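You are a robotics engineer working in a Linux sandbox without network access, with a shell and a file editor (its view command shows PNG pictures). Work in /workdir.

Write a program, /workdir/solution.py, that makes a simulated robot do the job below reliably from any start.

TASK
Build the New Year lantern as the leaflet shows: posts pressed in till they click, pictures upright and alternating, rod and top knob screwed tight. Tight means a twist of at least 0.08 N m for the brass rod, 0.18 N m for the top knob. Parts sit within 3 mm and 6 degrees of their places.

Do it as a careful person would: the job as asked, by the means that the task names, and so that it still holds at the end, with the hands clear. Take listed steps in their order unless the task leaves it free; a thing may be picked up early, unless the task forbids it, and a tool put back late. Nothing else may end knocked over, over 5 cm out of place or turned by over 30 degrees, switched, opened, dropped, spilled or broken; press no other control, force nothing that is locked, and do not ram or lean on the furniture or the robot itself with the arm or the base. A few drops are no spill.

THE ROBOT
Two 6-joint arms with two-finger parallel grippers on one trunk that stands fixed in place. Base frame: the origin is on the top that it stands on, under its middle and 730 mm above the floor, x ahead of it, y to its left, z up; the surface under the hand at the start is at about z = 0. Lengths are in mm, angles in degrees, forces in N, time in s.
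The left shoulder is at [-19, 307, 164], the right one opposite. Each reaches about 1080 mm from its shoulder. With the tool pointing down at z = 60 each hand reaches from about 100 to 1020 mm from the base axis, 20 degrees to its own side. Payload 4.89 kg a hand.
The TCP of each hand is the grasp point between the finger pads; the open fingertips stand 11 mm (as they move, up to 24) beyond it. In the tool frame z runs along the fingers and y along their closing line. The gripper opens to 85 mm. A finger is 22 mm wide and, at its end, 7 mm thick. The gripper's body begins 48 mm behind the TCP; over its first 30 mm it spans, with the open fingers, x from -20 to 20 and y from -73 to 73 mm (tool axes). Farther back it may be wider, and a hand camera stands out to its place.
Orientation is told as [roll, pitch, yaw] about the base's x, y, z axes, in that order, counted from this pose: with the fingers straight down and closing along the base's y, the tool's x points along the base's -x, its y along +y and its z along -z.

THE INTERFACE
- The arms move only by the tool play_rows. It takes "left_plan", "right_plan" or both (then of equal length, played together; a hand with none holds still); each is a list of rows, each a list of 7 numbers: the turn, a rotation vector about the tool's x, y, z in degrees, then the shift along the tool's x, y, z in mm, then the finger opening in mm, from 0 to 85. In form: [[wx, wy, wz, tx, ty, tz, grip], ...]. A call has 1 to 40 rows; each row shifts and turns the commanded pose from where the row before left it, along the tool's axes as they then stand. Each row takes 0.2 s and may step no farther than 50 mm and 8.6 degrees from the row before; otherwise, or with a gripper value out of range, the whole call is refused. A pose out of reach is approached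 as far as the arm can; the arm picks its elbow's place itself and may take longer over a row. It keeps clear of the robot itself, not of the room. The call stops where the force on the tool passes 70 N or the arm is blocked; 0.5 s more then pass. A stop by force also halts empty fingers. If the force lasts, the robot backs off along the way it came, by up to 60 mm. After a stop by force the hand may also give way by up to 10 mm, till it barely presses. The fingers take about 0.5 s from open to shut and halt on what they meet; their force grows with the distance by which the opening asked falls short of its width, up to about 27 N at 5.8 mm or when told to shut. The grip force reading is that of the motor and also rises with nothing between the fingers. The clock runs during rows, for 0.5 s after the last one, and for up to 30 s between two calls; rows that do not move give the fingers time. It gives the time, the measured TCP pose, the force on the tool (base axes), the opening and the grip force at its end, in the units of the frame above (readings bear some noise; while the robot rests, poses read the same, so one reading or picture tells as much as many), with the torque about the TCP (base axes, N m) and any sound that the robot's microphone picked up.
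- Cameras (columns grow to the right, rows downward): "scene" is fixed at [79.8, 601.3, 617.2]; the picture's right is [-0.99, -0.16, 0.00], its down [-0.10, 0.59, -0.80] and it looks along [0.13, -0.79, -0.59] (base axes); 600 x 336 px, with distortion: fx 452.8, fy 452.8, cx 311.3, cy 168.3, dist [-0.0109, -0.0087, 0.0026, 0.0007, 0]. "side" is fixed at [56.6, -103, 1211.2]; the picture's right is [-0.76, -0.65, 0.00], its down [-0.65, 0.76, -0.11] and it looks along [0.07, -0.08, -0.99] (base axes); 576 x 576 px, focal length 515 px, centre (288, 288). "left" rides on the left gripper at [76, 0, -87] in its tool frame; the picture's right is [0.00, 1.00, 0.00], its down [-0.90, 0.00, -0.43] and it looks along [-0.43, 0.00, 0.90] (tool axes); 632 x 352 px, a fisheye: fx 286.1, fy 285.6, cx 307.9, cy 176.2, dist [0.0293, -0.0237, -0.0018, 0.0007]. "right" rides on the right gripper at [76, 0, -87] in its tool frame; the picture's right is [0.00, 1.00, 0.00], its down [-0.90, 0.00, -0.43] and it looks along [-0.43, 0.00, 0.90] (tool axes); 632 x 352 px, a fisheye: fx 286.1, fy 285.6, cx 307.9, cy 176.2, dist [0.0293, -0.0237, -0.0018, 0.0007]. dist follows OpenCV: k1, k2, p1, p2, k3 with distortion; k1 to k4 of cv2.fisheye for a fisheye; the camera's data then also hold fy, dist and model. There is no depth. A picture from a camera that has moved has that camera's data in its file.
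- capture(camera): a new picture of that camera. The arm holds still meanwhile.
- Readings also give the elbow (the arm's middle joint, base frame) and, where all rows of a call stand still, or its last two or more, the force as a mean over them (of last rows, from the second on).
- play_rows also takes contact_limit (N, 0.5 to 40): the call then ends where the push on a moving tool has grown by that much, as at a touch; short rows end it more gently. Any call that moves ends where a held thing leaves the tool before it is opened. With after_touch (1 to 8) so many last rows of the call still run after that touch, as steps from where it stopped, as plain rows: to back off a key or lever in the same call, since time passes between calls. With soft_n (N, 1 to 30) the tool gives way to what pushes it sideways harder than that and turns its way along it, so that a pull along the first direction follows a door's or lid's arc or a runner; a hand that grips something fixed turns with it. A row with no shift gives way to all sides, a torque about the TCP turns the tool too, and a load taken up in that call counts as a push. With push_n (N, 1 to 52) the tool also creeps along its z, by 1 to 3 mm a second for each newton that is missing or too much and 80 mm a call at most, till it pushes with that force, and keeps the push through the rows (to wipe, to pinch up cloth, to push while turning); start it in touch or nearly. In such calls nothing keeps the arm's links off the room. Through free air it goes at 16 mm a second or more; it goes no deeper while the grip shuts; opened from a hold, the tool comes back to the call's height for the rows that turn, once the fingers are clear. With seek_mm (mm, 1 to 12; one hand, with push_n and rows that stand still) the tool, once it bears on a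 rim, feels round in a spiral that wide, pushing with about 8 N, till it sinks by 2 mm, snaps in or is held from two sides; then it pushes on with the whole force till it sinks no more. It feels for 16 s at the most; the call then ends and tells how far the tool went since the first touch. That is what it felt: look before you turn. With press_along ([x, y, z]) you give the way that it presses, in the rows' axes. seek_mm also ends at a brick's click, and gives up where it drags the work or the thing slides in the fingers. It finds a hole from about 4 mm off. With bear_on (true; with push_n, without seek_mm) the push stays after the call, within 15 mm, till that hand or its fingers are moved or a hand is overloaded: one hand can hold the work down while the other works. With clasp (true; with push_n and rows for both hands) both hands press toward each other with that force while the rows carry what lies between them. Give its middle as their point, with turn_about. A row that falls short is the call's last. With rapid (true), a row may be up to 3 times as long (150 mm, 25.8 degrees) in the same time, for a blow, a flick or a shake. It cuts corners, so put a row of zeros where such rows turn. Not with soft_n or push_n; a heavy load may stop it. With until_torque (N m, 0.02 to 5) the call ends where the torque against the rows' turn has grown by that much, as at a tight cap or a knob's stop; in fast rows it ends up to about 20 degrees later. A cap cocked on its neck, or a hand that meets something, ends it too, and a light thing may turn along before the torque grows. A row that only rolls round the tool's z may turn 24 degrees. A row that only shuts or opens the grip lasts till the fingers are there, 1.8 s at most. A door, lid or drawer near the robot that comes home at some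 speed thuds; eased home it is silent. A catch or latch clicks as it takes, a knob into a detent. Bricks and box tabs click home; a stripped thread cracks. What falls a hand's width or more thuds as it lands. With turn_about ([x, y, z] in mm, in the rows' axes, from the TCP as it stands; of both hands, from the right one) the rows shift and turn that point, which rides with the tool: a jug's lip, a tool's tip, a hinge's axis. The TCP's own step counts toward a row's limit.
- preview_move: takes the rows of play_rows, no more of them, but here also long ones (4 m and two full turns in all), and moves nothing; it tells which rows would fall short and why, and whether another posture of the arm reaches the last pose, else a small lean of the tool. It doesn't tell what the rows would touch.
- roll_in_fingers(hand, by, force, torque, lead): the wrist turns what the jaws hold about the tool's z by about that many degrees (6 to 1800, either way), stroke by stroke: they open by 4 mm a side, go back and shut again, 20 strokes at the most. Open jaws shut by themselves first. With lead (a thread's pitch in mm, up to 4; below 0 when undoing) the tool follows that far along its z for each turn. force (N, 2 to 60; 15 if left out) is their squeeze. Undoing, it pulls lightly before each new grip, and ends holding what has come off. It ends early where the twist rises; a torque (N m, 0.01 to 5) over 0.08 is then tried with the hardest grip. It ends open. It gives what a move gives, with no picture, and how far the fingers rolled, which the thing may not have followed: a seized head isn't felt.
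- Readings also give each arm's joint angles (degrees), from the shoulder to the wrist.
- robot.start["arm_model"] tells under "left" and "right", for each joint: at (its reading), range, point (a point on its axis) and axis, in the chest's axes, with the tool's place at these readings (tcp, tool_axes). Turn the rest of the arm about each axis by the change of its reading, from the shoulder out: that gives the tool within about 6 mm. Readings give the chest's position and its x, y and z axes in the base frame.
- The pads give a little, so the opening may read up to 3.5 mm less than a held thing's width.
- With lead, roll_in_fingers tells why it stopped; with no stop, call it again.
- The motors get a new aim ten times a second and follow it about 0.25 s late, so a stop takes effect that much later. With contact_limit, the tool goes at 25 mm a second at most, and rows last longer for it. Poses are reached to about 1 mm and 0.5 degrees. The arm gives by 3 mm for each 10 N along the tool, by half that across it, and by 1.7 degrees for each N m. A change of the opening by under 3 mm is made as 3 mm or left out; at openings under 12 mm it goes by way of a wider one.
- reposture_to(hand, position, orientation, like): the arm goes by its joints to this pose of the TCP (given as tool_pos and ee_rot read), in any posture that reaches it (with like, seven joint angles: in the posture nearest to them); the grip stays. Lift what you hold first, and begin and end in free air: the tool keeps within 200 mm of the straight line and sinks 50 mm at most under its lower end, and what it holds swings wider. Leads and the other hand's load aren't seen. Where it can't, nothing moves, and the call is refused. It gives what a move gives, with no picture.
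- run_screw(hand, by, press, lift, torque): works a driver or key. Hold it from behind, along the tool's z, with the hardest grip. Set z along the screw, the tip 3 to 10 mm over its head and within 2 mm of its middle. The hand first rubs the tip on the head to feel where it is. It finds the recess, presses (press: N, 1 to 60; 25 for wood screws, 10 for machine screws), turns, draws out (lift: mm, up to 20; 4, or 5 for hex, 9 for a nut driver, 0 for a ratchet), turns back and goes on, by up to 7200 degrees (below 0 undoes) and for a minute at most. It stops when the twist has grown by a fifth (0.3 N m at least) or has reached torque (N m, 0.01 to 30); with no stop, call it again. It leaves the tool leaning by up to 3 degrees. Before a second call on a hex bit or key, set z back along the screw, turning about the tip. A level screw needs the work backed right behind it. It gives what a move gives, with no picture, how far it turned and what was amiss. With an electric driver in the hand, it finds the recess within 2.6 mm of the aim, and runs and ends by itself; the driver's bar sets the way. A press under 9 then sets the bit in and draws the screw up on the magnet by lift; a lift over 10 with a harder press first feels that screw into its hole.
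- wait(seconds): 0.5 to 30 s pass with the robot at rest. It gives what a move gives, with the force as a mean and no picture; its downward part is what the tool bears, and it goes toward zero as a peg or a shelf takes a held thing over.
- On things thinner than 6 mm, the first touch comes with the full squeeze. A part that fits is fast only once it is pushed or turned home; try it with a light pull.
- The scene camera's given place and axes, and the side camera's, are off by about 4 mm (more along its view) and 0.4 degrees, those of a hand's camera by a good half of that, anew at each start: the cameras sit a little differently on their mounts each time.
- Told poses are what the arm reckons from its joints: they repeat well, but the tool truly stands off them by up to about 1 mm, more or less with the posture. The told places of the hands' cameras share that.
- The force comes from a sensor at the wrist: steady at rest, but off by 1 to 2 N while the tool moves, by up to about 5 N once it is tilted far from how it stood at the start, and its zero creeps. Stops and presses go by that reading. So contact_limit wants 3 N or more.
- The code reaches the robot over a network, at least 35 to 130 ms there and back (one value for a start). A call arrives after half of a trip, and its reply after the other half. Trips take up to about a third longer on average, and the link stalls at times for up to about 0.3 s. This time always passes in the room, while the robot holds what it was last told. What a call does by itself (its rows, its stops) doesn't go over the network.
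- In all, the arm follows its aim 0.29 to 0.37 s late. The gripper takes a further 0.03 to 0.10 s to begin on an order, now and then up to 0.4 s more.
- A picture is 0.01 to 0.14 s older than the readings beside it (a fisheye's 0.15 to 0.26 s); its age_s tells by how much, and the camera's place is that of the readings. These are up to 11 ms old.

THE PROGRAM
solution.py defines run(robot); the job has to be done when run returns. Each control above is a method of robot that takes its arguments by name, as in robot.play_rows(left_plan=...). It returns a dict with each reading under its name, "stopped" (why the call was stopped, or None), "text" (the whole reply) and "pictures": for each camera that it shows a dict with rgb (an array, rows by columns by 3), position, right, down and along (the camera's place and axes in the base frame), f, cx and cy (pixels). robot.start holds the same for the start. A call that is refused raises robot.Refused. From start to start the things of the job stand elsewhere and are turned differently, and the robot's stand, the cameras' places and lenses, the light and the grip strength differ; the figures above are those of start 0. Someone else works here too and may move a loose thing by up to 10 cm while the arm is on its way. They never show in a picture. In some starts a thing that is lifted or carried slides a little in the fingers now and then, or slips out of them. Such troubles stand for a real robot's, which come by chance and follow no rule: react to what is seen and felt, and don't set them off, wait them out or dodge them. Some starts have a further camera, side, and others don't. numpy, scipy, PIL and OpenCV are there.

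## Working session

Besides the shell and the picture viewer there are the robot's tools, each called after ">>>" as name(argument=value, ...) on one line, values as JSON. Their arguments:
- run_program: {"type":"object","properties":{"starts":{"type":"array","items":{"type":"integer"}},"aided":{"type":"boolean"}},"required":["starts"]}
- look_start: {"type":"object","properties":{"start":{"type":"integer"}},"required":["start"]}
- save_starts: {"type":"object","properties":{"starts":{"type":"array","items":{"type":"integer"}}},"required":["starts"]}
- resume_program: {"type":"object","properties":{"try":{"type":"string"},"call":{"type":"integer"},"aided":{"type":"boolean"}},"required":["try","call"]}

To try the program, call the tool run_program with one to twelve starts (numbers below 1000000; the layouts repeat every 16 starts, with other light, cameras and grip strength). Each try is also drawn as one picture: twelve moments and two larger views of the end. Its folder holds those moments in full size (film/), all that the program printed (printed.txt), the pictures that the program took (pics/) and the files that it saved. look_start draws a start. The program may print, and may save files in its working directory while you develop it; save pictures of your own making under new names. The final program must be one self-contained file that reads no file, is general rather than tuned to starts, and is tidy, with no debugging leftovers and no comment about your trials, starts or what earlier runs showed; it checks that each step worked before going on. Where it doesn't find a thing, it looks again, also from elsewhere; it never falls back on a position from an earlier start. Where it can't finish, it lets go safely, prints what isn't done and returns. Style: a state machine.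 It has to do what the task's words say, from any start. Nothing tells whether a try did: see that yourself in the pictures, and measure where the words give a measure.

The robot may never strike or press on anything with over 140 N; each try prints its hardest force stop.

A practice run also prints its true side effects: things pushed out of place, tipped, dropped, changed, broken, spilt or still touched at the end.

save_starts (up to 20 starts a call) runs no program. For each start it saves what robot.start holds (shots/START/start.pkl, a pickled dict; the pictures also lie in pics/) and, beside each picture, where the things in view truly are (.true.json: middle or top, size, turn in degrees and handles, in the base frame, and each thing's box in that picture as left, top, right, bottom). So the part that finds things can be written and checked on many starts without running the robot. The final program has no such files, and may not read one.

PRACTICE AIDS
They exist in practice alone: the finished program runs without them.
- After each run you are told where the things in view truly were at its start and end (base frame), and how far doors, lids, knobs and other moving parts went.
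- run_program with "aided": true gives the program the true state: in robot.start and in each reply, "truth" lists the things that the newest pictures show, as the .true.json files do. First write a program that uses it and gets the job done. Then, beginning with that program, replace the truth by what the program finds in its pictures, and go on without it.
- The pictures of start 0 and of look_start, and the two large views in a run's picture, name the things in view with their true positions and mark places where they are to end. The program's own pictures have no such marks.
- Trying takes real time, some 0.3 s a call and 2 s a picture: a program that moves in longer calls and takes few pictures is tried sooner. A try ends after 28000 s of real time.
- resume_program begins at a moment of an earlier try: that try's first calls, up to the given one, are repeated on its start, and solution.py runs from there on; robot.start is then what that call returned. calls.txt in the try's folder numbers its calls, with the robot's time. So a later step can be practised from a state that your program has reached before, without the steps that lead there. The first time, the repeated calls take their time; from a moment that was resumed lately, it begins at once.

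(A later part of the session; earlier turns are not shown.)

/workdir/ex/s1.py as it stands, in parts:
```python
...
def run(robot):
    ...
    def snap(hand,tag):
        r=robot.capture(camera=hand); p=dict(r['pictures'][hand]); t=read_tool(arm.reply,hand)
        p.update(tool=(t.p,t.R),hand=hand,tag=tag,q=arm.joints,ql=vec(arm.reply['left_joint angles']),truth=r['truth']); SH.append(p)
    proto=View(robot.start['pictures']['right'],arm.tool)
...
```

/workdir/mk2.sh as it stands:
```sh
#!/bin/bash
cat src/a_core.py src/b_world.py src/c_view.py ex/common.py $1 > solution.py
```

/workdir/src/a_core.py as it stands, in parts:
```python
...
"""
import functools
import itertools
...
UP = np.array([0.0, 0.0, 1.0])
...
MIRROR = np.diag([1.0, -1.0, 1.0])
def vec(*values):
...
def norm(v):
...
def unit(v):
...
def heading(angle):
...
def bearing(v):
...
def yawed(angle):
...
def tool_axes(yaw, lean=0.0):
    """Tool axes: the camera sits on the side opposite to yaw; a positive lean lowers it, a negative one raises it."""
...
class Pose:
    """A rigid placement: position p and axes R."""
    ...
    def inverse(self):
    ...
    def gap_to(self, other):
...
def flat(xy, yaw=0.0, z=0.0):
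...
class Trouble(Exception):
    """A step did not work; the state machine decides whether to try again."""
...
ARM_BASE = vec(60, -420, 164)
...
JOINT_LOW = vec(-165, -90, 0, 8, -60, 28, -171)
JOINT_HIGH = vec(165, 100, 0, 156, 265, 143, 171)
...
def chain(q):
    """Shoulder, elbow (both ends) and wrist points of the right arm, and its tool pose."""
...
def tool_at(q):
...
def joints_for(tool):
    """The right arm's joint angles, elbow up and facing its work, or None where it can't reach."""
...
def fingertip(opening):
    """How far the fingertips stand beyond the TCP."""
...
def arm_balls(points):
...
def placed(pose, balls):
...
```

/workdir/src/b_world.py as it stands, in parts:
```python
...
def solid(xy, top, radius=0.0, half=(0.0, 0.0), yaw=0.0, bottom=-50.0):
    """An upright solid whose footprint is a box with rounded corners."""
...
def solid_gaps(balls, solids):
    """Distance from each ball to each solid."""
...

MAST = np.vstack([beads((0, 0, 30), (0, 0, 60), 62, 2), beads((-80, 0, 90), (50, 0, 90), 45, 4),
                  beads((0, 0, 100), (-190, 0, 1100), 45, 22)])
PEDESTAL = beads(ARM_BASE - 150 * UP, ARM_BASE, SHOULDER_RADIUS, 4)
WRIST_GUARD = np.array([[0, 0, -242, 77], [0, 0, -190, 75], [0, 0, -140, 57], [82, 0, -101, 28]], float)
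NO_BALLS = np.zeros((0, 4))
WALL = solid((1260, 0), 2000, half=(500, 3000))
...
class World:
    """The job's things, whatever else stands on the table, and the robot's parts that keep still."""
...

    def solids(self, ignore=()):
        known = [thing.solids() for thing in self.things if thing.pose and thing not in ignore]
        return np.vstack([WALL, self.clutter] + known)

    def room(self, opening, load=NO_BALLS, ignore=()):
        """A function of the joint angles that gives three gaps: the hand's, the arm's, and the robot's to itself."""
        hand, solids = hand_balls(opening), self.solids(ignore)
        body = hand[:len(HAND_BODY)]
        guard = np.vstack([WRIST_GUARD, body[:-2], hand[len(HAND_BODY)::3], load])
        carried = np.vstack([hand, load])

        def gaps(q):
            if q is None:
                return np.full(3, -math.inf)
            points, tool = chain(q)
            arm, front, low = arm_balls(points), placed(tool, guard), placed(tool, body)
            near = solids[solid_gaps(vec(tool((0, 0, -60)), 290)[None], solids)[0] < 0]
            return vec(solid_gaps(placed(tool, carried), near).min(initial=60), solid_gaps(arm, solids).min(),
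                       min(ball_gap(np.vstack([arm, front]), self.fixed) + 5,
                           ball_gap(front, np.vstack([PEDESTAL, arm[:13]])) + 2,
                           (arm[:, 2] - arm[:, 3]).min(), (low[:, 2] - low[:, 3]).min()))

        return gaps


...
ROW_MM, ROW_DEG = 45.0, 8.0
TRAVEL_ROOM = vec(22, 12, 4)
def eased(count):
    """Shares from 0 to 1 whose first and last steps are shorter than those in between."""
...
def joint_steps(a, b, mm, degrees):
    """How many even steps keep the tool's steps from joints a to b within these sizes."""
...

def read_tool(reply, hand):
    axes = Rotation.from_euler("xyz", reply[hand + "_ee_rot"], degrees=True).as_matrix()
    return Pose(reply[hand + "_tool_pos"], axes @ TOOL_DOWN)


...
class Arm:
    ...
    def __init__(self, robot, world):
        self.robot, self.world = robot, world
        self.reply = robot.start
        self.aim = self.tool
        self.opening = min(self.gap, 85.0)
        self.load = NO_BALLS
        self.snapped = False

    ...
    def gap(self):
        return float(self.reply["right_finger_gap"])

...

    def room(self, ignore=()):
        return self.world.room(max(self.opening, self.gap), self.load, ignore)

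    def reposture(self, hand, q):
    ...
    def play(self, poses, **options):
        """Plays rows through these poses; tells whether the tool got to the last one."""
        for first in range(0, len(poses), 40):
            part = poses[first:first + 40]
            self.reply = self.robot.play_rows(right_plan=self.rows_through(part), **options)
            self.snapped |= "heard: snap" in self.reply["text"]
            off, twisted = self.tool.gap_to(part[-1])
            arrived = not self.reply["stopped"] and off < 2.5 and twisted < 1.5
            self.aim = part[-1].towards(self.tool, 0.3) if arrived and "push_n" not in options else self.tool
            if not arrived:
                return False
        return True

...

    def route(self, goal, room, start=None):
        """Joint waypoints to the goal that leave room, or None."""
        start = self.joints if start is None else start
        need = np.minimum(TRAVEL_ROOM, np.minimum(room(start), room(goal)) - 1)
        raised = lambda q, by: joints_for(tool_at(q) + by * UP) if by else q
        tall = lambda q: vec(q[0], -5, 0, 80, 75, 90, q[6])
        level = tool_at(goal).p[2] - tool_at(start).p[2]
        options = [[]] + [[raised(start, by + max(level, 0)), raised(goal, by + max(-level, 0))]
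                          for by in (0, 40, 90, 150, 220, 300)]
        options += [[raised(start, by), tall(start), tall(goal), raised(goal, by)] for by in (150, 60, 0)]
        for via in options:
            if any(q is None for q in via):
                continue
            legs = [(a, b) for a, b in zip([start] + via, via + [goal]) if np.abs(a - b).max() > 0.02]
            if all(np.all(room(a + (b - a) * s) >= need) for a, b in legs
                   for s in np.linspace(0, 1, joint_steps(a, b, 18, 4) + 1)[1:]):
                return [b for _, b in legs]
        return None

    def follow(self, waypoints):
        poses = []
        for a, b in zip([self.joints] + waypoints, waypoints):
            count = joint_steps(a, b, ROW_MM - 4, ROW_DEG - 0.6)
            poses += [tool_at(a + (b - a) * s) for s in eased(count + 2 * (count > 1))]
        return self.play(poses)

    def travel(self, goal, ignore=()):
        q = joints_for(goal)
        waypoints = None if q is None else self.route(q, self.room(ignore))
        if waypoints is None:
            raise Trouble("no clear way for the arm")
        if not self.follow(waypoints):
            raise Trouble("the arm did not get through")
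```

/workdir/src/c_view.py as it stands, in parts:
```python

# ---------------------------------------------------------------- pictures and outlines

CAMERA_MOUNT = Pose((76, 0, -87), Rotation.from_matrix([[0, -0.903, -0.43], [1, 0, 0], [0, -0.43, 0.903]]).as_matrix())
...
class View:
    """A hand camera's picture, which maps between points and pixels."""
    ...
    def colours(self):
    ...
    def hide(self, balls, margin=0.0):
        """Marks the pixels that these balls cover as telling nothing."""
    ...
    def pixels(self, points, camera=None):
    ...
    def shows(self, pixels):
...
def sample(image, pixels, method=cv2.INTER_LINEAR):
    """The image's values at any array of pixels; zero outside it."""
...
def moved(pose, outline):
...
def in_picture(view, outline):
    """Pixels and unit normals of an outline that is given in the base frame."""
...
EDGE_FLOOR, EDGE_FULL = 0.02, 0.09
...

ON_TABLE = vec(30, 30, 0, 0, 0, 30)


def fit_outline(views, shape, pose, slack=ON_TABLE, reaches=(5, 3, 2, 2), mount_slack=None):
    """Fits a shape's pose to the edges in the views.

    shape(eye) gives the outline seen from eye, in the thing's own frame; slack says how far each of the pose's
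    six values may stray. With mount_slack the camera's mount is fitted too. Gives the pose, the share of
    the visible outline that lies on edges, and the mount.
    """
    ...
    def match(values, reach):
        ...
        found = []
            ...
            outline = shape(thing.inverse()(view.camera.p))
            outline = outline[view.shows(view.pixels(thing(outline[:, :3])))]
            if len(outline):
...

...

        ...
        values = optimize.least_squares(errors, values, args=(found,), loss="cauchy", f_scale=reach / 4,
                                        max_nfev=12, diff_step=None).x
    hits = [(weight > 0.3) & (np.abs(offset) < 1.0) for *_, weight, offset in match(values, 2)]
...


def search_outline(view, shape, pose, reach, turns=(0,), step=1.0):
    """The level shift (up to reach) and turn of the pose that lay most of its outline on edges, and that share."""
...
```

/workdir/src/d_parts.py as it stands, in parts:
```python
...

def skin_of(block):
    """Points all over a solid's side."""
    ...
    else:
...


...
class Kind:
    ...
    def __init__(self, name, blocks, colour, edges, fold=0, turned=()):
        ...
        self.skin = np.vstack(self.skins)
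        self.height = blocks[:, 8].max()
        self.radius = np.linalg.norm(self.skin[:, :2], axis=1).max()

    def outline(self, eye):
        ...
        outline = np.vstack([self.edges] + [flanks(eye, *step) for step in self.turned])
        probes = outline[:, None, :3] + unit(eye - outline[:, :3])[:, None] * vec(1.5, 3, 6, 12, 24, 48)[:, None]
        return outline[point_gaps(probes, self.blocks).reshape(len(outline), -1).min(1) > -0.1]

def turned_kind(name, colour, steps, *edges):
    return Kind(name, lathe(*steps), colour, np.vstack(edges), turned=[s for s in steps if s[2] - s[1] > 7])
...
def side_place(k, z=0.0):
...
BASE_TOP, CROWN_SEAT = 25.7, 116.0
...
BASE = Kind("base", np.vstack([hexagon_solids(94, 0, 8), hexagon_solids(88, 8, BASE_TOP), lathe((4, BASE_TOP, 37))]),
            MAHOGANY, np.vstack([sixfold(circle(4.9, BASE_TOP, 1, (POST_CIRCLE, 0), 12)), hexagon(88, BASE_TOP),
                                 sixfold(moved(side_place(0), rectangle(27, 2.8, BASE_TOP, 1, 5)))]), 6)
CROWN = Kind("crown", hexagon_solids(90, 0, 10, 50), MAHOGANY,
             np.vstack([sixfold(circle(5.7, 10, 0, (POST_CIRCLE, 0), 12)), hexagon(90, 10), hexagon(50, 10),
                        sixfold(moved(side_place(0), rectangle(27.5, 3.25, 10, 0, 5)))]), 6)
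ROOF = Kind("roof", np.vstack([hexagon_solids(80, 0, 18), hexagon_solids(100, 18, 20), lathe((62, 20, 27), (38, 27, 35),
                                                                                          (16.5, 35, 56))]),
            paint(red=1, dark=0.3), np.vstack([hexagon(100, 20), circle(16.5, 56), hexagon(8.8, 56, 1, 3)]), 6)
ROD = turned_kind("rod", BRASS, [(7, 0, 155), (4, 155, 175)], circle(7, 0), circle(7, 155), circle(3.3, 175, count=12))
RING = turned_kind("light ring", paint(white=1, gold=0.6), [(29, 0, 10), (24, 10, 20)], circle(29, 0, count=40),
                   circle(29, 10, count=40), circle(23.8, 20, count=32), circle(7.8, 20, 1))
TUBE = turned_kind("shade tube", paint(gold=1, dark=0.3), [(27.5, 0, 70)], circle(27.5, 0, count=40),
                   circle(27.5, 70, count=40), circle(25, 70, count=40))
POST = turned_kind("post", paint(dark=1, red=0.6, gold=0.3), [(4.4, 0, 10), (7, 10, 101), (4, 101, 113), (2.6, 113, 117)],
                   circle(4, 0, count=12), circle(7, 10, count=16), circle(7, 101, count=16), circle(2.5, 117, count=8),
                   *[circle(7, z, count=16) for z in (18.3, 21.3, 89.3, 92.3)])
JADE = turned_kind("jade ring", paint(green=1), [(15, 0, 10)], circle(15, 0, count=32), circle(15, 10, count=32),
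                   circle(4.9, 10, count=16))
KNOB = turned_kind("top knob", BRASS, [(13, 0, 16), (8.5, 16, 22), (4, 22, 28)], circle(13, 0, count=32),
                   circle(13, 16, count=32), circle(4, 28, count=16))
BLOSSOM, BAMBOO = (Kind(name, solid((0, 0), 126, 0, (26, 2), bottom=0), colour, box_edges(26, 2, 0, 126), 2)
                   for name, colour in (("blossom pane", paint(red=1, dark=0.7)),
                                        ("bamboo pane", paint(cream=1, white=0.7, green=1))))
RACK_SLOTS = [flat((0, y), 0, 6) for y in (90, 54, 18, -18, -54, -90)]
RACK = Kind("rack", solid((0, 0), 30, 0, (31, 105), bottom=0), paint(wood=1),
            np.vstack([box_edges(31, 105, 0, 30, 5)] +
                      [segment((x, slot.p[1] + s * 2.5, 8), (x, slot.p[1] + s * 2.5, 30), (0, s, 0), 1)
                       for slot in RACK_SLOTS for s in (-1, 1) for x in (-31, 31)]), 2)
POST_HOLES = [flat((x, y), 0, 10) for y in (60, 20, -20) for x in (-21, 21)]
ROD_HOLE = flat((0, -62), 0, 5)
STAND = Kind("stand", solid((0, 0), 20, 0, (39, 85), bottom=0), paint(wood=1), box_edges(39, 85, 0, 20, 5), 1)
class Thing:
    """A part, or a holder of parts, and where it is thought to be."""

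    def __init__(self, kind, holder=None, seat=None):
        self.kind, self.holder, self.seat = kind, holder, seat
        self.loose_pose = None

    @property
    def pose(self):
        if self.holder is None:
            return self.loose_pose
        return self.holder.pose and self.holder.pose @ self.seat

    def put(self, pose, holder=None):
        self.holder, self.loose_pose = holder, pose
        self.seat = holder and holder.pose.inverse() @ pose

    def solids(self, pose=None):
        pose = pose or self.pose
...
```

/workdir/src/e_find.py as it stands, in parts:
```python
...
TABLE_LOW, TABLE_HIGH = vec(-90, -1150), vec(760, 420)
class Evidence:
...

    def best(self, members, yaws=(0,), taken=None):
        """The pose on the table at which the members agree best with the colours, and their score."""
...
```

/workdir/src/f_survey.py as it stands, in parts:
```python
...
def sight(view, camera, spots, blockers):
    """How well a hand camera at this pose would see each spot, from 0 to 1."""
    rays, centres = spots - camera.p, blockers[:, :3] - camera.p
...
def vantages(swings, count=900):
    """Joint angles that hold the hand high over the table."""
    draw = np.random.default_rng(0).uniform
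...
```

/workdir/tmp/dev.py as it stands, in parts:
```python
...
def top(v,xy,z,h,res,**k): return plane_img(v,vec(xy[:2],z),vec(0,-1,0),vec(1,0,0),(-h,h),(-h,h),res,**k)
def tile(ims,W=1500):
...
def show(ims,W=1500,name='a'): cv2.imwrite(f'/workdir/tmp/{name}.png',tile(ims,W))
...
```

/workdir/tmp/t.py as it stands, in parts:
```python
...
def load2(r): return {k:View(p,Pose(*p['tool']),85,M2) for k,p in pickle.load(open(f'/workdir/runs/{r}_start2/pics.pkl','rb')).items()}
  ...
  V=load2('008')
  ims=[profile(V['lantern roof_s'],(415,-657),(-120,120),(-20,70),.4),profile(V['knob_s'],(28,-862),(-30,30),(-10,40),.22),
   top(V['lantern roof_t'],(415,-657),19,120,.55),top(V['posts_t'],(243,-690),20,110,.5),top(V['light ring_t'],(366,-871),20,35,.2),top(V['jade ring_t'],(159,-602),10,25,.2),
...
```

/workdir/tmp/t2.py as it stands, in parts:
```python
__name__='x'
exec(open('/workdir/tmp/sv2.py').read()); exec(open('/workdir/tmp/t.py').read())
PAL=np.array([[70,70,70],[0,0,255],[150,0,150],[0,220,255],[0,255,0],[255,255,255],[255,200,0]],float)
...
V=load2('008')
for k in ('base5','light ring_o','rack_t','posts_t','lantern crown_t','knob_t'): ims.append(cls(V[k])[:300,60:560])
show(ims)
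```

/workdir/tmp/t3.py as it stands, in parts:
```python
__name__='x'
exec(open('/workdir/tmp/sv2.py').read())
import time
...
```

```bash
cd /workdir; python3 - <<'E'
import re
# ---------------- world / arm
s=open('src/b_world.py').read()
s=s.replace('''MAST = np.vstack(''','''def hidden(points, eye, solids, grown=-0.15):
    """For each point, whether one of the solids stands between it and the eye."""
    cos, sin, radius = solids[:, 2], solids[:, 3], solids[:, 6] + grown
    x, y, way = points[:, :1] - solids[:, 0], points[:, 1:2] - solids[:, 1], (eye - points + 1e-7).T[:, :, None]
    square, lead = way[0] ** 2 + way[1] ** 2, x * way[0] + y * way[1]
    root = lead ** 2 - square * (x ** 2 + y ** 2 - (np.hypot(solids[:, 4], solids[:, 5]) + radius) ** 2)
    enter, leave = ((-lead + sign * np.sqrt(np.maximum(root, 0))) / square for sign in (-1, 1))
    for at, by, half in ((x * cos + y * sin, way[0] * cos + way[1] * sin, solids[:, 4] + radius),
                         (y * cos - x * sin, way[1] * cos - way[0] * sin, solids[:, 5] + radius),
                         (points[:, 2:] - solids[:, 7:].mean(1), way[2], np.ptp(solids[:, 7:], axis=1) / 2 + grown)):
        enter = np.maximum(enter, -at / by - half / np.abs(by))
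        leave = np.minimum(leave, -at / by + half / np.abs(by))
    return np.any((leave > np.maximum(enter, 0)) & (enter < 1), 1)


MAST = np.vstack(''',1)
s=s.replace("NO_BALLS = np.zeros((0, 4))","NO_BALLS, NO_SOLIDS = np.zeros((0, 4)), np.zeros((0, 9))")
a=s.index('    def solids(self, ignore'); b=s.index('    def room(self, opening')
s=s[:a]+'''    def group(self, thing):
        """A thing and all that it holds."""
        return [thing] + [rider for other in self.things if other.holder is thing for rider in self.group(other)]

    def known(self, ignore=()):
        return np.vstack([NO_SOLIDS] + [thing.solids() for thing in self.things if thing.pose and thing not in ignore])

    def solids(self, ignore=()):
        return np.vstack([WALL, self.clutter, self.known(ignore)])

'''+s[b:]
s=s.replace('''            return vec(solid_gaps(placed(tool, carried), near).min(initial=60), solid_gaps(arm, solids).min(),''','''            ahead = placed(tool, carried)
            return vec(solid_gaps(ahead, near).min(initial=60), solid_gaps(arm, solids).min(),''')
s=s.replace("(low[:, 2] - low[:, 3]).min()))","(low[:, 2] - low[:, 3]).min(),\n                           8 * (ahead[:, 2] - ahead[:, 3]).min() + 20))")
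s=s.replace("        self.load = NO_BALLS\n","        self.held = None\n")
s=s.replace('''    @property
    def joints(self):''','''    pose = tool

    @property
    def joints(self):''')
s=s.replace('''    def room(self, ignore=()):
        return self.world.room(max(self.opening, self.gap), self.load, ignore)
''','''    def room(self):
        carried = self.world.group(self.held) if self.held else []
        load = [(self.tool.inverse() @ thing.pose)(thing.kind.skin) for thing in carried]
        load = np.pad(np.vstack(load), ((0, 0), (0, 1)), constant_values=1) if load else NO_BALLS
        return self.world.room(max(self.opening, self.gap), load, carried)
''')
s=s.replace('''            self.snapped |= "heard: snap" in self.reply["text"]
''','''            self.snapped |= "heard: snap" in self.reply["text"]
            if self.held and self.gap < self.held_width - 3.5 and self.opening < self.held_width:
                self.aim = self.tool
                raise Trouble(f"the {self.held.kind.name} slipped out of the fingers")
''')
s=s.replace("        self.held = None\n","        self.held, self.held_width = None, 0.0\n")
a=s.index('    def route(self')
s=s[:a]+'''    def follow(self, waypoints):
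        poses = []
        for a, b in zip([self.joints] + waypoints, waypoints):
            count = joint_steps(a, b, ROW_MM - 4, ROW_DEG - 0.6)
            poses += [tool_at(a + (b - a) * s) for s in eased(count + 2 * (count > 1))]
        return self.play(poses)

    def travel(self, goal):
        q = joints_for(goal)
        waypoints = None if q is None else find_route(self.joints, q, self.room())
        if waypoints is None:
            raise Trouble("no clear way for the arm")
        if not self.follow(waypoints):
            raise Trouble("the arm did not get through")
'''
s=s.replace('''def read_tool(''','''def rising(q, by, along=UP):
    """Joint waypoints that take the tool straight on by so much."""
    return [joints_for(tool_at(q) + step * along) for step in np.linspace(0, by, math.ceil(by / 70) + 1)[1:]]


def find_route(start, goal, room, tries=400):
    """Joint waypoints from start to goal that leave room, or None. Less room will do near the two ends."""
    ends = [(tool_at(q).p, room(q) - 1) for q in (start, goal)]
    draw = np.random.default_rng(1)

    def free(q, growth):
        place = tool_at(q).p
        need = np.min([TRAVEL_ROOM] + [gaps + growth * max(0, norm(place - p) - 25) for p, gaps in ends], 0)
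        return np.all(room(q) >= need)

    def clear(a, b, growth):
        shares = np.linspace(0, 1, joint_steps(a, b, 16, 4) + 1)[1:]
        return all(free(a + (b - a) * s, growth) for s in draw.permutation(shares))

    tall = lambda q: vec(q[0], -5, 0, 80, 75, 90, q[6])
    level = ends[1][0][2] - ends[0][0][2]
    options = [[]] + [rising(start, by + max(level, 0)) + rising(goal, by + max(-level, 0))[::-1]
                      for by in (0, 40, 90, 150, 220, 300)]
    options += [rising(start, out) + [tall(start), tall(goal)] + rising(goal, back)[::-1]
                for out, back in itertools.product((150, 60, 0), repeat=2)]
    for growth in (vec(0.12, 0, 0), vec(0.02, 0, 0)):
        for via in options:
            if all(q is not None for q in via):
                legs = [(a, b) for a, b in zip([start] + via, via + [goal]) if np.abs(a - b).max() > 0.02]
                if all(clear(a, b, growth) for a, b in legs):
                    return [b for _, b in legs]
    return explore(start, goal, functools.partial(clear, growth=vec(0.02, 0, 0)), draw, tries)


def explore(start, goal, clear, draw, tries):
    """Grows a tree of short clear legs from both ends till they meet, then cuts the corners."""
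    trees = [[[start]], [[goal]]]
    nearest = lambda tree, q: min(tree, key=lambda path: norm(path[-1] - q))
    for attempt in range(tries):
        mine, other = trees[attempt % 2], trees[1 - attempt % 2]
        aim = draw.uniform(JOINT_LOW, JOINT_HIGH) * 0.6 + 0.4 * (start + goal) / 2
        path = nearest(mine, aim)
        q = path[-1] + unit(aim - path[-1]) * draw.uniform(8, 40)
        if joints_for(tool_at(q)) is None or norm(joints_for(tool_at(q)) - q) > 1 or not clear(path[-1], q):
            continue
        mine.append(path + [q])
        if clear(q, nearest(other, q)[-1]):
            whole = (mine[-1] + nearest(other, q)[::-1])[::1 - 2 * (attempt % 2)]
            kept = [0]
            while kept[-1] < len(whole) - 1:
                kept.append(next(k for k in range(len(whole) - 1, kept[-1], -1)
                                 if k == kept[-1] + 1 or clear(whole[kept[-1]], whole[k])))
            return [whole[k] for k in kept[1:]]
    return None


def read_tool(''',1)
open('src/b_world.py','w').write(s)

# ---------------- view
s=open('src/c_view.py').read()
s=s.replace("def fit_outline(views, shape, pose, slack=ON_TABLE, reaches=(5, 3, 2, 2), mount_slack=None):","def in_sight(view, points, blockers):\n    return view.shows(view.pixels(points)) & ~hidden(points, view.camera.p, blockers, 1.0)\n\n\ndef fit_outline(views, shape, pose, slack, blockers=NO_SOLIDS, reaches=(4, 3, 2, 2), mount_slack=None):")
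s=s.replace("outline = outline[view.shows(view.pixels(thing(outline[:, :3])))]","outline = outline[in_sight(view, thing(outline[:, :3]), blockers)]")
s=s.replace(", diff_step=None","")
a=s.index('def search_outline')
s=s[:a]+'''def disc(reach, step=1.0):
    """Level shifts up to this long."""
    line = np.arange(-math.ceil(reach / step), math.ceil(reach / step) + 1) * step
    return np.array([(x, y, 0) for x in line for y in line if math.hypot(x, y) <= reach + 0.1], float)


def search_outline(views, shape, pose, shifts, turns=(0,), blockers=NO_SOLIDS):
    """The pose, shifted and turned about the upright by those of the given amounts that lay most of it on edges."""
    best = (-1.0, pose)
    for angle in turns:
        thing, score = Pose(pose.p, yawed(angle) @ pose.R), -1e-4 * np.linalg.norm(shifts, axis=1)
        for view in views:
            outline = moved(thing, shape(thing.inverse()(view.camera.p)))
            outline = outline[~hidden(outline[:, :3], view.camera.p, blockers)]
            outline = outline[::max(1, len(outline) // 200)]
            if len(outline):
                _, normals = in_picture(view, outline)
                spots = view.pixels(outline[None, :, :3] + shifts[:, None])
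                change = sample(view.tones, spots + 1.5 * normals) - sample(view.tones, spots - 1.5 * normals)
                strength = np.minimum(np.linalg.norm(change, axis=2) / (1.5 * EDGE_FULL), 1)
                strength[(change @ vec(0.5, 0.3, 0.2)) * outline[:, 9] < 0] = 0
                seen = view.shows(spots)
                score = score + (strength * seen).sum(1) / np.maximum(seen.sum(1), 0.6 * len(outline))
        if score.max() > best[0]:
            best = (float(score.max()), thing + shifts[score.argmax()])
    return best[1]
'''
s=s.replace('''ON_TABLE = vec(30, 30, 0, 0, 0, 30)


''','')
open('src/c_view.py','w').write(s)

# ---------------- parts
s=open('src/d_parts.py').read()
a=s.index('        probes = outline'); b=s.index('def turned_kind')
s=s[:a]+'''        return outline[~hidden(outline[:, :3], eye, self.blocks)]


'''+s[b:]
s=s.replace('''        self.height = blocks''','''        self.core = np.vstack([(skin + skin.mean(0)) / 2 * (1, 1, 0) + (0.9 * skin + 0.1 * skin.mean(0)) * UP
                               for skin in self.skins])
        self.height = blocks''')
s=s.replace('''    def __init__(self, kind, holder=None, seat=None):
        self.kind, self.holder, self.seat = kind, holder, seat
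        self.loose_pose = None
''','''    def __init__(self, kind, holder=None, seat=None):
        self.kind, self.holder, self.seat = kind, holder, seat
''')
a=s.index('    @property\n    def pose(self):'); b=s.index('    def solids(self, pose')
s=s[:a]+'''    @property
    def pose(self):
        """Its pose in the base frame, or None while that is unknown."""
        if self.holder is None or self.seat is None:
            return self.seat
        return self.holder.pose and self.holder.pose @ self.seat

    def put(self, pose, holder=None):
        self.holder, self.seat = holder, holder.pose.inverse() @ pose if holder else pose

'''+s[b:]
open('src/d_parts.py','w').write(s)
E
cat > src/f_eye.py <<'E'


# ---------------------------------------------------------------- looking

TABLE_SPOTS = np.array([(x, y, 20) for x in range(-60, 700, 40) for y in range(-1100, 320, 40)], float)
HULL_STEP, HULL_LEVELS = 20.0, vec(12, 35, 65, 100, 140, 185, 235, 290)
ON_TABLE, ROUND_ON_TABLE = vec(20, 20, 0, 0, 0, 15), vec(20, 20, 0, 0, 0, 0)
FREE = vec(6, 6, 6, 6, 6, 6)
GOOD_FIT = 0.42


def sight(view, camera, spots, blockers):
    """How well a hand camera at this pose would see each spot, from 0 to 1."""
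    rays, centres = spots - camera.p, blockers[:, :3] - camera.p
    away = np.linalg.norm(rays, axis=1)
    along = unit(rays) @ centres.T
    passing = np.sum(centres ** 2, 1) - along ** 2
    covered = np.any((passing < blockers[:, 3] ** 2) & (along > 0) & (along < away[:, None]), 1)
    return view.shows(view.pixels(spots, camera)) * ~covered * np.minimum(1, -rays[:, 2] / away * (520 / away) ** 2)


def vantages(swings, count=900):
    """Joint angles that hold the hand high over the table."""
    draw = np.random.default_rng(0).uniform
    for _ in range(count):
        lift, bend = draw(-25, 40), draw(25, 115)
        q = vec(swings[int(draw(0, len(swings)))], lift, 0, bend, lift + bend + draw(-55, 45), draw(45, 135),
                draw(-160, 160))
        points, tool = chain(q)
        if 380 < tool.p[2] < 680 and (points[5] - ARM_BASE) @ heading(q[0]) > 130:
            yield q


def arm_bulk(q):
    return np.vstack([PEDESTAL, arm_balls(chain(q)[0])[:-5]])


def clutter_seen(views, known):
    """Solids for what stands on the table besides the known things: all that no view looks past to bare wood."""
    cells = np.dstack(np.meshgrid(*[np.arange(a, b, HULL_STEP) for a, b in zip(TABLE_LOW + 20, TABLE_HIGH + (0, 300))],
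                                  indexing="ij"))
    points = np.concatenate([np.broadcast_to(cells, (len(HULL_LEVELS), *cells.shape)),
                             np.broadcast_to(HULL_LEVELS[:, None, None, None], (len(HULL_LEVELS), *cells.shape[:2], 1))], 3)
    free = np.zeros(points.shape[:3], bool)
    for view in views:
        wood = cv2.erode(((view.colours[..., 0] > 0.4) * view.open).astype(np.uint8), np.ones((5, 5), np.uint8))
        free |= sample(wood, view.pixels(points), cv2.INTER_NEAREST) > 0
    height = vec(0, HULL_LEVELS[1:], 340)[np.cumprod(~free, 0).sum(0)]
    ground = points[0].reshape(-1, 3)
    footprints = np.vstack([known, solid(ARM_BASE, 0, 95), solid((0, 0), 0, 70), solid(MIRROR @ ARM_BASE, 0, 95)])
    height[footprint_gaps(ground, footprints).reshape(height.shape) < 38] = 0
    table = np.flatnonzero(free[0][(cells[:, 0, 0] > 100) & (cells[:, 0, 0] < 520)].mean(0) > 0.4)
    edge = cells[0, table.min(), 1] - HULL_STEP
    height[:, :table.min()] = 0
    height = ndimage.maximum_filter(height, 2)[1::2, 1::2]
    centres = cells[1::2, 1::2] - HULL_STEP / 2
    solids = [solid(centres[at], height[at], 0, (HULL_STEP, HULL_STEP)) for at in zip(*np.nonzero(height))]
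    return np.vstack(solids + [solid((300, edge - 500), 12, 0, (600, 500))]), edge


class Eye:
    """Takes pictures with the hand cameras, and finds and measures things in them."""

    def __init__(self, arm, world):
        self.arm, self.world = arm, world
        self.mount = CAMERA_MOUNT
        self.lens = View(arm.robot.start["pictures"]["right"], arm.tool)

    def snap(self, hand="right"):
        picture = self.arm.robot.capture(camera=hand)["pictures"][hand]
        reply = self.arm.reply
        view = View(picture, read_tool(reply, hand), reply[hand + "_finger_gap"],
                    self.mount if hand == "right" else CAMERA_MOUNT)
        view.hide(np.vstack([MAST, arm_bulk(self.arm.joints), arm_bulk(vec(reply["left_joint angles"])) * (1, -1, 1, 1)]))
        return view

    def look_round(self, count, seen, swings=None, interest=1.0):
        """Views from the high places that add most to what has been seen of the table's spots."""
        room = self.arm.room()
        least = vec(22, -math.inf if swings is not None else 10, 8)
        swings = np.arange(-120.0, 70, 10) if swings is None else swings
        places = np.array([q for q in vantages(swings) if np.all(room(q) > least)]).reshape(-1, 7)
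        sights = np.array([sight(self.lens, tool_at(q) @ CAMERA_MOUNT, TABLE_SPOTS,
                                 np.vstack([self.world.fixed, arm_bulk(q)])) for q in places])
        untried, views = np.ones(len(places), bool), []
        while len(views) < count and untried.any():
            gain = (interest * np.exp(-seen) * (1 - np.exp(-sights))).sum(1)
            best = np.argmax(untried * (gain + 1e-6) / (900 + np.abs(places - self.arm.joints).max(1)))
            way = find_route(self.arm.joints, places[best], room, tries=0)
            if way is None and abs(places[best, 0] - self.arm.joints[0]) > 5:
                untried &= places[:, 0] != places[best, 0]
            untried[best] = False
            if way is not None and self.arm.follow(way):
                views.append(self.snap())
                seen += sights[best]
        return views

    def look_at(self, point, distance, yaw=None, lean=0.0):
        """A view of the point from about this far, yaw and lean, or from as near to that as there is room."""
        room, now = self.arm.room(), self.arm.joints
        options = []
        for turned, leant, away in itertools.product(range(-180, 180, 20), (0, -20, -40, 20, 40), (1, 1.3, 1.7)):
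            axes = tool_axes(turned + (yaw or 0), lean + leant)
            camera = Pose(R=axes) @ CAMERA_MOUNT
            q = joints_for(Pose(point - camera.p - away * distance * camera.R[:, 2], axes))
            if q is not None:
                change = np.abs(q - now).max() / 4 if yaw is None else abs(turned)
                options.append((change + 1.5 * abs(leant) + 100 * away, q))
        fitting = (q for _, q in sorted(options, key=lambda option: option[0]) if np.all(room(q) > (18, 6, 5))
                   and sight(self.lens, tool_at(q) @ CAMERA_MOUNT, point[None], arm_bulk(q))[0] > 0)
        for q in itertools.islice(fitting, 12):
            way = find_route(self.arm.joints, q, room, tries=0)
            if way is not None and self.arm.follow(way):
                return self.snap()
        raise Trouble("no place to look from")

    def shape_of(self, members):
        """The outline function of some things together, in the frame of the first."""
        if len(members) == 1:
            return members[0].kind.outline
        seats = [members[0].pose.inverse() @ thing.pose for thing in members]
        solids = np.vstack([thing.solids(seat) for thing, seat in zip(members, seats)])

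        def shape(eye):
            outline = np.vstack([moved(seat, thing.kind.outline(seat.inverse()(eye)))
                                 for thing, seat in zip(members, seats)])
            return outline[~hidden(outline[:, :3], eye, solids)]

        return shape

    def blockers(self, members, views):
        """The solids of the other things that may hide these."""
        solids, middle = self.world.known(members), members[0].pose.p
        reach = max(norm((view.camera.p - middle)[:2]) for view in views) + 110
        return solids[footprint_gaps(middle[None], solids, nearest=False)[0] < reach]

    def likeness(self, views, thing, pose, blockers):
        """The share of the thing's body that has its colour in the views, or None where it is out of sight."""
        points = pose(thing.kind.core)
        shares = vec([], *[sample(view.colours, view.pixels(points))[in_sight(view, points, blockers)] @ thing.kind.colour
                           for view in views])
        return float(np.minimum(shares, 1).mean()) if len(shares) > 3 else None

    def measure(self, views, thing, shifts=disc(0), turns=(0,), slack=None, alone=False):
        """Looks for a thing, with all that it holds, near where it should be, and notes where it is if it is found."""
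        members = [thing] if alone else [member for member in self.world.group(thing) if member.pose]
        shape, blockers = self.shape_of(members), self.blockers(members, views)
        if slack is None:
            slack = ON_TABLE if thing.kind.fold else ROUND_ON_TABLE
        pose = search_outline(views, shape, thing.pose, shifts, turns, blockers)
        pose, on_edges, _ = fit_outline(views, shape, pose, slack, blockers)
        tones = [self.likeness(views, member, pose @ thing.pose.inverse() @ member.pose, blockers) for member in members]
        tones = [tone for tone in tones if tone is not None]
        found = on_edges > GOOD_FIT and (not tones or np.mean(tones) > 0.45)
        note("measure", thing, pose, on_edges, tones, views, shape, blockers)
        if found:
            thing.put(pose, thing.holder)
        return found

    def calibrate(self, base):
        """Fits the camera's place on the hand to views of the base from several sides."""
        views, start = [], self.arm.tool.R[:, 0]
        for turned, distance, lean in ((0, 190, 0), (80, 300, 0), (160, 190, -20), (240, 190, 0), (240, 230, -55),
                                       (300, 200, 25), (40, 230, -50)):
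            views.append(self.look_at(base.pose((0, 0, BASE_TOP)), distance, bearing(-start) + turned, lean))
            if len(views) == 1 and not self.measure(views, base, disc(12), range(-8, 9, 2)):
                raise Trouble("the base is not where it was put")
        pose, on_edges, mount = fit_outline(views, BASE.outline, base.pose, ON_TABLE, self.blockers([base], views),
                                            (9, 6, 4, 3, 2, 2), vec(3, 3, 3, 0.5, 0.5, 0.5))
        note("calibrate", base, pose, on_edges, CAMERA_MOUNT.inverse() @ mount)
        if on_edges < GOOD_FIT:
            raise Trouble("the views of the base do not agree")
        base.put(pose)
        self.mount = mount
E
rm src/f_survey.py
python3 - <<'E'
s=open('/workdir/src/d_parts.py').read()
s=s.replace('''def skin_of(''','''def footprint_gaps(points, solids, nearest=True):
    """Level distances from the points to the solids, or to the nearest of them."""
    gaps = solid_gaps(np.c_[points[:, :2], np.zeros((len(points), 2))],
                      np.c_[solids[:, :7], np.tile((-1e3, 1e3), (len(solids), 1))])
    return gaps.min(1, initial=1e3) if nearest else gaps


def skin_of(''',1)
open('/workdir/src/d_parts.py','w').write(s)
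s=open('/workdir/src/e_find.py').read()
a=s.index('    def best(')
s=s[:a]+'''    def best(self, members, yaws=(0,), taken=NO_SOLIDS):
        """The pose on the table, off the taken places, at which the members agree best with the colours; its score."""
        allowed = (footprint_gaps(self.places.reshape(-1, 2), taken) > 4).reshape(self.places.shape[:2])
        found = []
        for yaw in yaws:
            scores = allowed * self.scores([(kind, flat((0, 0), yaw) @ pose) for kind, pose in members])
            at = np.unravel_index(scores.argmax(), scores.shape)
            found.append((flat(self.places[at], yaw), float(scores[at])))
        return max(found, key=lambda pair: pair[1])
'''
open('/workdir/src/e_find.py','w').write(s)
E
cat > src/g_plan.py <<'E'


# ---------------------------------------------------------------- choosing grips

PAD = np.array([(x, 0, z) for x in np.linspace(-11, 11, 12) for z in np.linspace(-36, 0, 19)])
ANY_YAW = [flat((0, 0), yaw) for yaw in range(0, 360, 15)]
ANY_LEAN = (0, 15, -15, 30, -30, 45, -45, -60)
COMFORT = vec(7, 22, 12)
BACK_OFF = 55.0

Hold = collections.namedtuple("Hold", "width low top places leans spare")
HOLDS = {
    BASE: Hold(8, 27.5, 37, ANY_YAW, ANY_LEAN, 26),
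    ROD: Hold(14, 118, 155, ANY_YAW, ANY_LEAN[:-1], 18),
    RING: Hold(58, 1.5, 10, ANY_YAW, (-60, -66, -54), 18),
    TUBE: Hold(55, 32, 70, ANY_YAW, (-60, -66, -54, 45, 55), 20),
    POST: Hold(14, 68, 101, ANY_YAW, ANY_LEAN[:-1], 14),
    CROWN: Hold(34.6, 1.5, 10, [side_place(k) @ flat((0, 0), yaw) for k in range(6) for yaw in (0, 180)],
                (-33, 33, -42, 42, -24, 24), 14),
    BLOSSOM: Hold(4, 105, 126, ANY_YAW[::12], (-20, 20, -28, 28, -36, 36, -45, 45), 11),
    ROOF: Hold(33, 44.5, 56, ANY_YAW, ANY_LEAN, 20),
    JADE: Hold(30, 1.5, 10, ANY_YAW, ANY_LEAN, 20),
    KNOB: Hold(26, 2, 16, ANY_YAW, ANY_LEAN, 20),
    RACK: Hold(62, 8, 30, [flat((0, y), yaw) for y in (-93, 93) for yaw in (-90, 90)], (-40, 40, -50, 50, -60, 0), 18),
}
HOLDS[BAMBOO] = HOLDS[BLOSSOM]

Grip = collections.namedtuple("Grip", "tool width opening cost")
Move = collections.namedtuple("Move", "grip goal way_in way_out merit")


def pinch(place, low, top, lean, width):
    """The tool pose whose pads reach down to low and have the place in the middle of what they touch below top."""
    axes = tool_axes(place.yaw, lean)
    pad = (PAD + fingertip(width) * UP) @ axes.T
    floor = pad[:, 2].min()
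    touching = pad[pad[:, 2] < floor + top - low]
    return Pose(vec(place.p[:2] - touching[:, :2].mean(0), low - floor), axes)


def grips_on(thing):
    """The ways to take a thing as it stands or lies, as tool poses in its own frame."""
    hold, pose = HOLDS[thing.kind], thing.pose
    if pose.tilt < 12:
        return [Grip(pinch(place, hold.low, hold.top, lean, hold.width), hold.width, hold.width + hold.spare, 0.04 * rank)
                for place in hold.places for rank, lean in enumerate(hold.leans)]
    return []


def symmetries(kind):
    return ANY_YAW[::len(ANY_YAW) // kind.fold] if kind.fold else ANY_YAW


class Planner:
    """Chooses how to take a thing so that it can also be put where it has to go."""

    def __init__(self, arm, world):
        self.arm, self.world = arm, world
        self.failed = []

    def judge(self, opening, ignore):
        """A function that tells how comfortably the hand gets through some tool poses; below 0 it doesn't."""
        room, known = self.world.room(opening, ignore=ignore), {}

        def comfort(tool):
            key = np.round(vec(tool.p, 100 * tool.R.ravel())).astype(int).tobytes()
            if key not in known:
                tried = any(np.all(np.less(tool.gap_to(bad), (25, 12))) for bad in self.failed)
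                known[key] = -1.0 if tried else float(np.min((room(joints_for(tool)) - (0.5, 2, 0)) / COMFORT))
            return known[key]

        def merit(tools):
            values = []
            for tool in tools:
                values.append(min(comfort(tool), 2.0))
                if values[-1] < 0:
                    return -1.0
            return min(*values, 1.0) + 0.15 * np.mean(values)

        return merit

    def moves(self, thing, goals, rise=0.0, lift=15.0, upright=False, grips=None):
        """The moves that take the thing to one of the goals, coming down from rise above it; the best first."""
        grips = grips_on(thing) if grips is None else grips
        ignore, pose, moves = self.world.group(thing), thing.pose, []
        judges = {opening: self.judge(opening, ignore) for opening in {grip.opening for grip in grips}}

        def way(tool, merit, up):
            """The better way between this pose and free air, and the merit of that and of going straight up."""
            straight = [tool + z * UP for z in np.linspace(5, up, 2 + int(up / 45))]
            return max(((merit(straight + [tool + along * s for s in (BACK_OFF / 2, BACK_OFF)]) - cost, along)
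                        for along, cost in ((UP, 0.0), (-tool.R[:, 2], 0.02))), key=lambda pair: pair[0])

        placings = {}
        for grip in grips:
            merit, tool = judges[grip.opening], pose @ grip.tool
            if merit([tool + 5 * UP]) < 0:
                continue
            taking, way_in = way(tool, merit, lift)
            for goal in goals if taking >= 0 else ():
                there = goal @ grip.tool
                key = (grip.opening, np.round(vec(there.p, 100 * there.R.ravel())).astype(int).tobytes())
                if key not in placings:
                    placings[key] = (-1.0, UP, None)
                    if (there.R[2, 2] < -0.999 or not upright) and merit([there + 5 * UP]) >= 0:
                        placing, way_out = way(there, merit, rise)
                        if upright:
                            placing = min(placing, merit([Pose(there.p + 5 * UP, yawed(angle) @ there.R)
                                                          for angle in range(-100, 101, 20)]))
                        placings[key] = (placing, way_out, joints_for(there + 5 * UP))
                placing, way_out, q = placings[key]
                if placing >= 0:
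                    moves.append(Move(grip, goal, way_in, way_out, min(taking, placing) + 0.3 * (taking + placing)
                                      - grip.cost - abs(q[6]) / 1200 - abs(joints_for(tool + 5 * UP)[6] - q[6]) / 1500))
        return sorted(moves, key=lambda move: -move.merit)
E
sed -i 's/^import functools/import collections\nimport functools/' src/a_core.py
cat > tmp/t4.py <<'E'
__name__='x'
exec(open('/workdir/tmp/sv2.py').read()); exec(open('/workdir/tmp/t.py').read())
def note(*a): pass
class E0(Eye):
    def __init__(s,w): s.world=w
V=load2('008'); ims=[]
def grp(w,kind,pose,riders):
    t=Thing(kind,None,pose); w.things+= [t]+[Thing(k,t,s) for k,s in riders]; return t
w=World(); e=E0(w)
stand=grp(w,STAND,flat((243,-690),0),[(POST,h) for h in POST_HOLES]+[(ROD,ROD_HOLE)])
rack=grp(w,RACK,flat((275,-180),3),list(zip([BLOSSOM]*3+[BAMBOO]*3,RACK_SLOTS)))
T={'light ring':grp(w,RING,flat((366,-871)),[]),'shade tube':grp(w,TUBE,flat((145,-237)),[]),'jade ring':grp(w,JADE,flat((159,-602)),[]),'lantern roof':grp(w,ROOF,flat((415,-657),0),[]),'lantern crown':grp(w,CROWN,flat((475,-148),-7),[]),'knob':grp(w,KNOB,flat((28,-862)),[]),'posts':stand,'rod':stand,'rack':rack}
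def note(tag,thing,pose,q,tones,views,shape,bl):
    print(k,(pose.p-p0.p).round(2),round(pose.yaw-p0.yaw,2),round(q,2),np.round(np.mean(tones),2)); ims.append(draw(views[0],shape,pose,scale=2 if thing.kind.radius<40 else 1,pad=10,label=k))
for k,v in V.items():
    n=k.rsplit('_',1)[0]
    if n in T:
        t=T[n]; p0=t.pose; t.put(p0+vec(4,-3,0)); e.measure([v],t,disc(10),(-4,-2,0,2,4) if t.kind.fold else (0,)); t.put(p0)
show(ims)
E
time python3 tmp/t4.py
```

```text
light ring_s [0.27 0.72 0.  ] 0.0 0.85 0.95
light ring_t [-0.33 -0.44  0.  ] 0.0 0.79 0.96
light ring_o [-0.56 -1.22  0.  ] 0.0 0.88 0.73
shade tube_s [-0.12 -1.17  0.  ] 0.0 0.59 0.99
shade tube_t [-0.27  0.22  0.  ] 0.0 0.5 0.21
shade tube_o [ 0.03 -0.42  0.  ] 0.0 0.8 0.58
jade ring_s [1.07 0.83 0.  ] 0.0 0.84 1.0
jade ring_t [-1.16  0.05  0.  ] 0.0 0.71 1.0
lantern roof_s [-0.11  0.72  0.  ] 1.06 0.69 0.66
lantern roof_t [0.41 0.77 0.  ] 0.28 0.9 0.78
lantern roof_o [0.63 0.35 0.  ] 0.25 0.93 0.81
lantern crown_s [0.39 1.03 0.  ] -0.3 0.77 0.94
lantern crown_t [-0.07 -0.08  0.  ] -0.72 0.71 0.8
lantern crown_o [-0.17 -0.19  0.  ] -0.5 0.76 0.84
knob_s [-0.96  8.23  0.  ] 0.0 0.67 0.76
knob_o [-0.62  1.35  0.  ] 0.0 0.28 1.0
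knob_t [-0.49  7.1   0.  ] 0.0 0.34 0.94
rod_s [-0.38  0.8   0.  ] -0.41 0.63 0.83
posts_s [1.19 0.89 0.  ] -0.18 0.71 0.74
posts_t [ 0.23 -0.46  0.  ] 0.25 0.56 0.69
posts_s2 [-0.93 -0.55  0.  ] 0.28 0.69 0.83
rack_s [-0.27 -0.28  0.  ] -0.92 0.62 0.34
rack_s2 [ 0.84 -0.23  0.  ] -0.96 0.79 0.53
rack_t [ 0.38 -0.14  0.  ] -0.51 0.83 0.71
real	0m2.494s
user	0m2.171s
sys	0m0.435s
```

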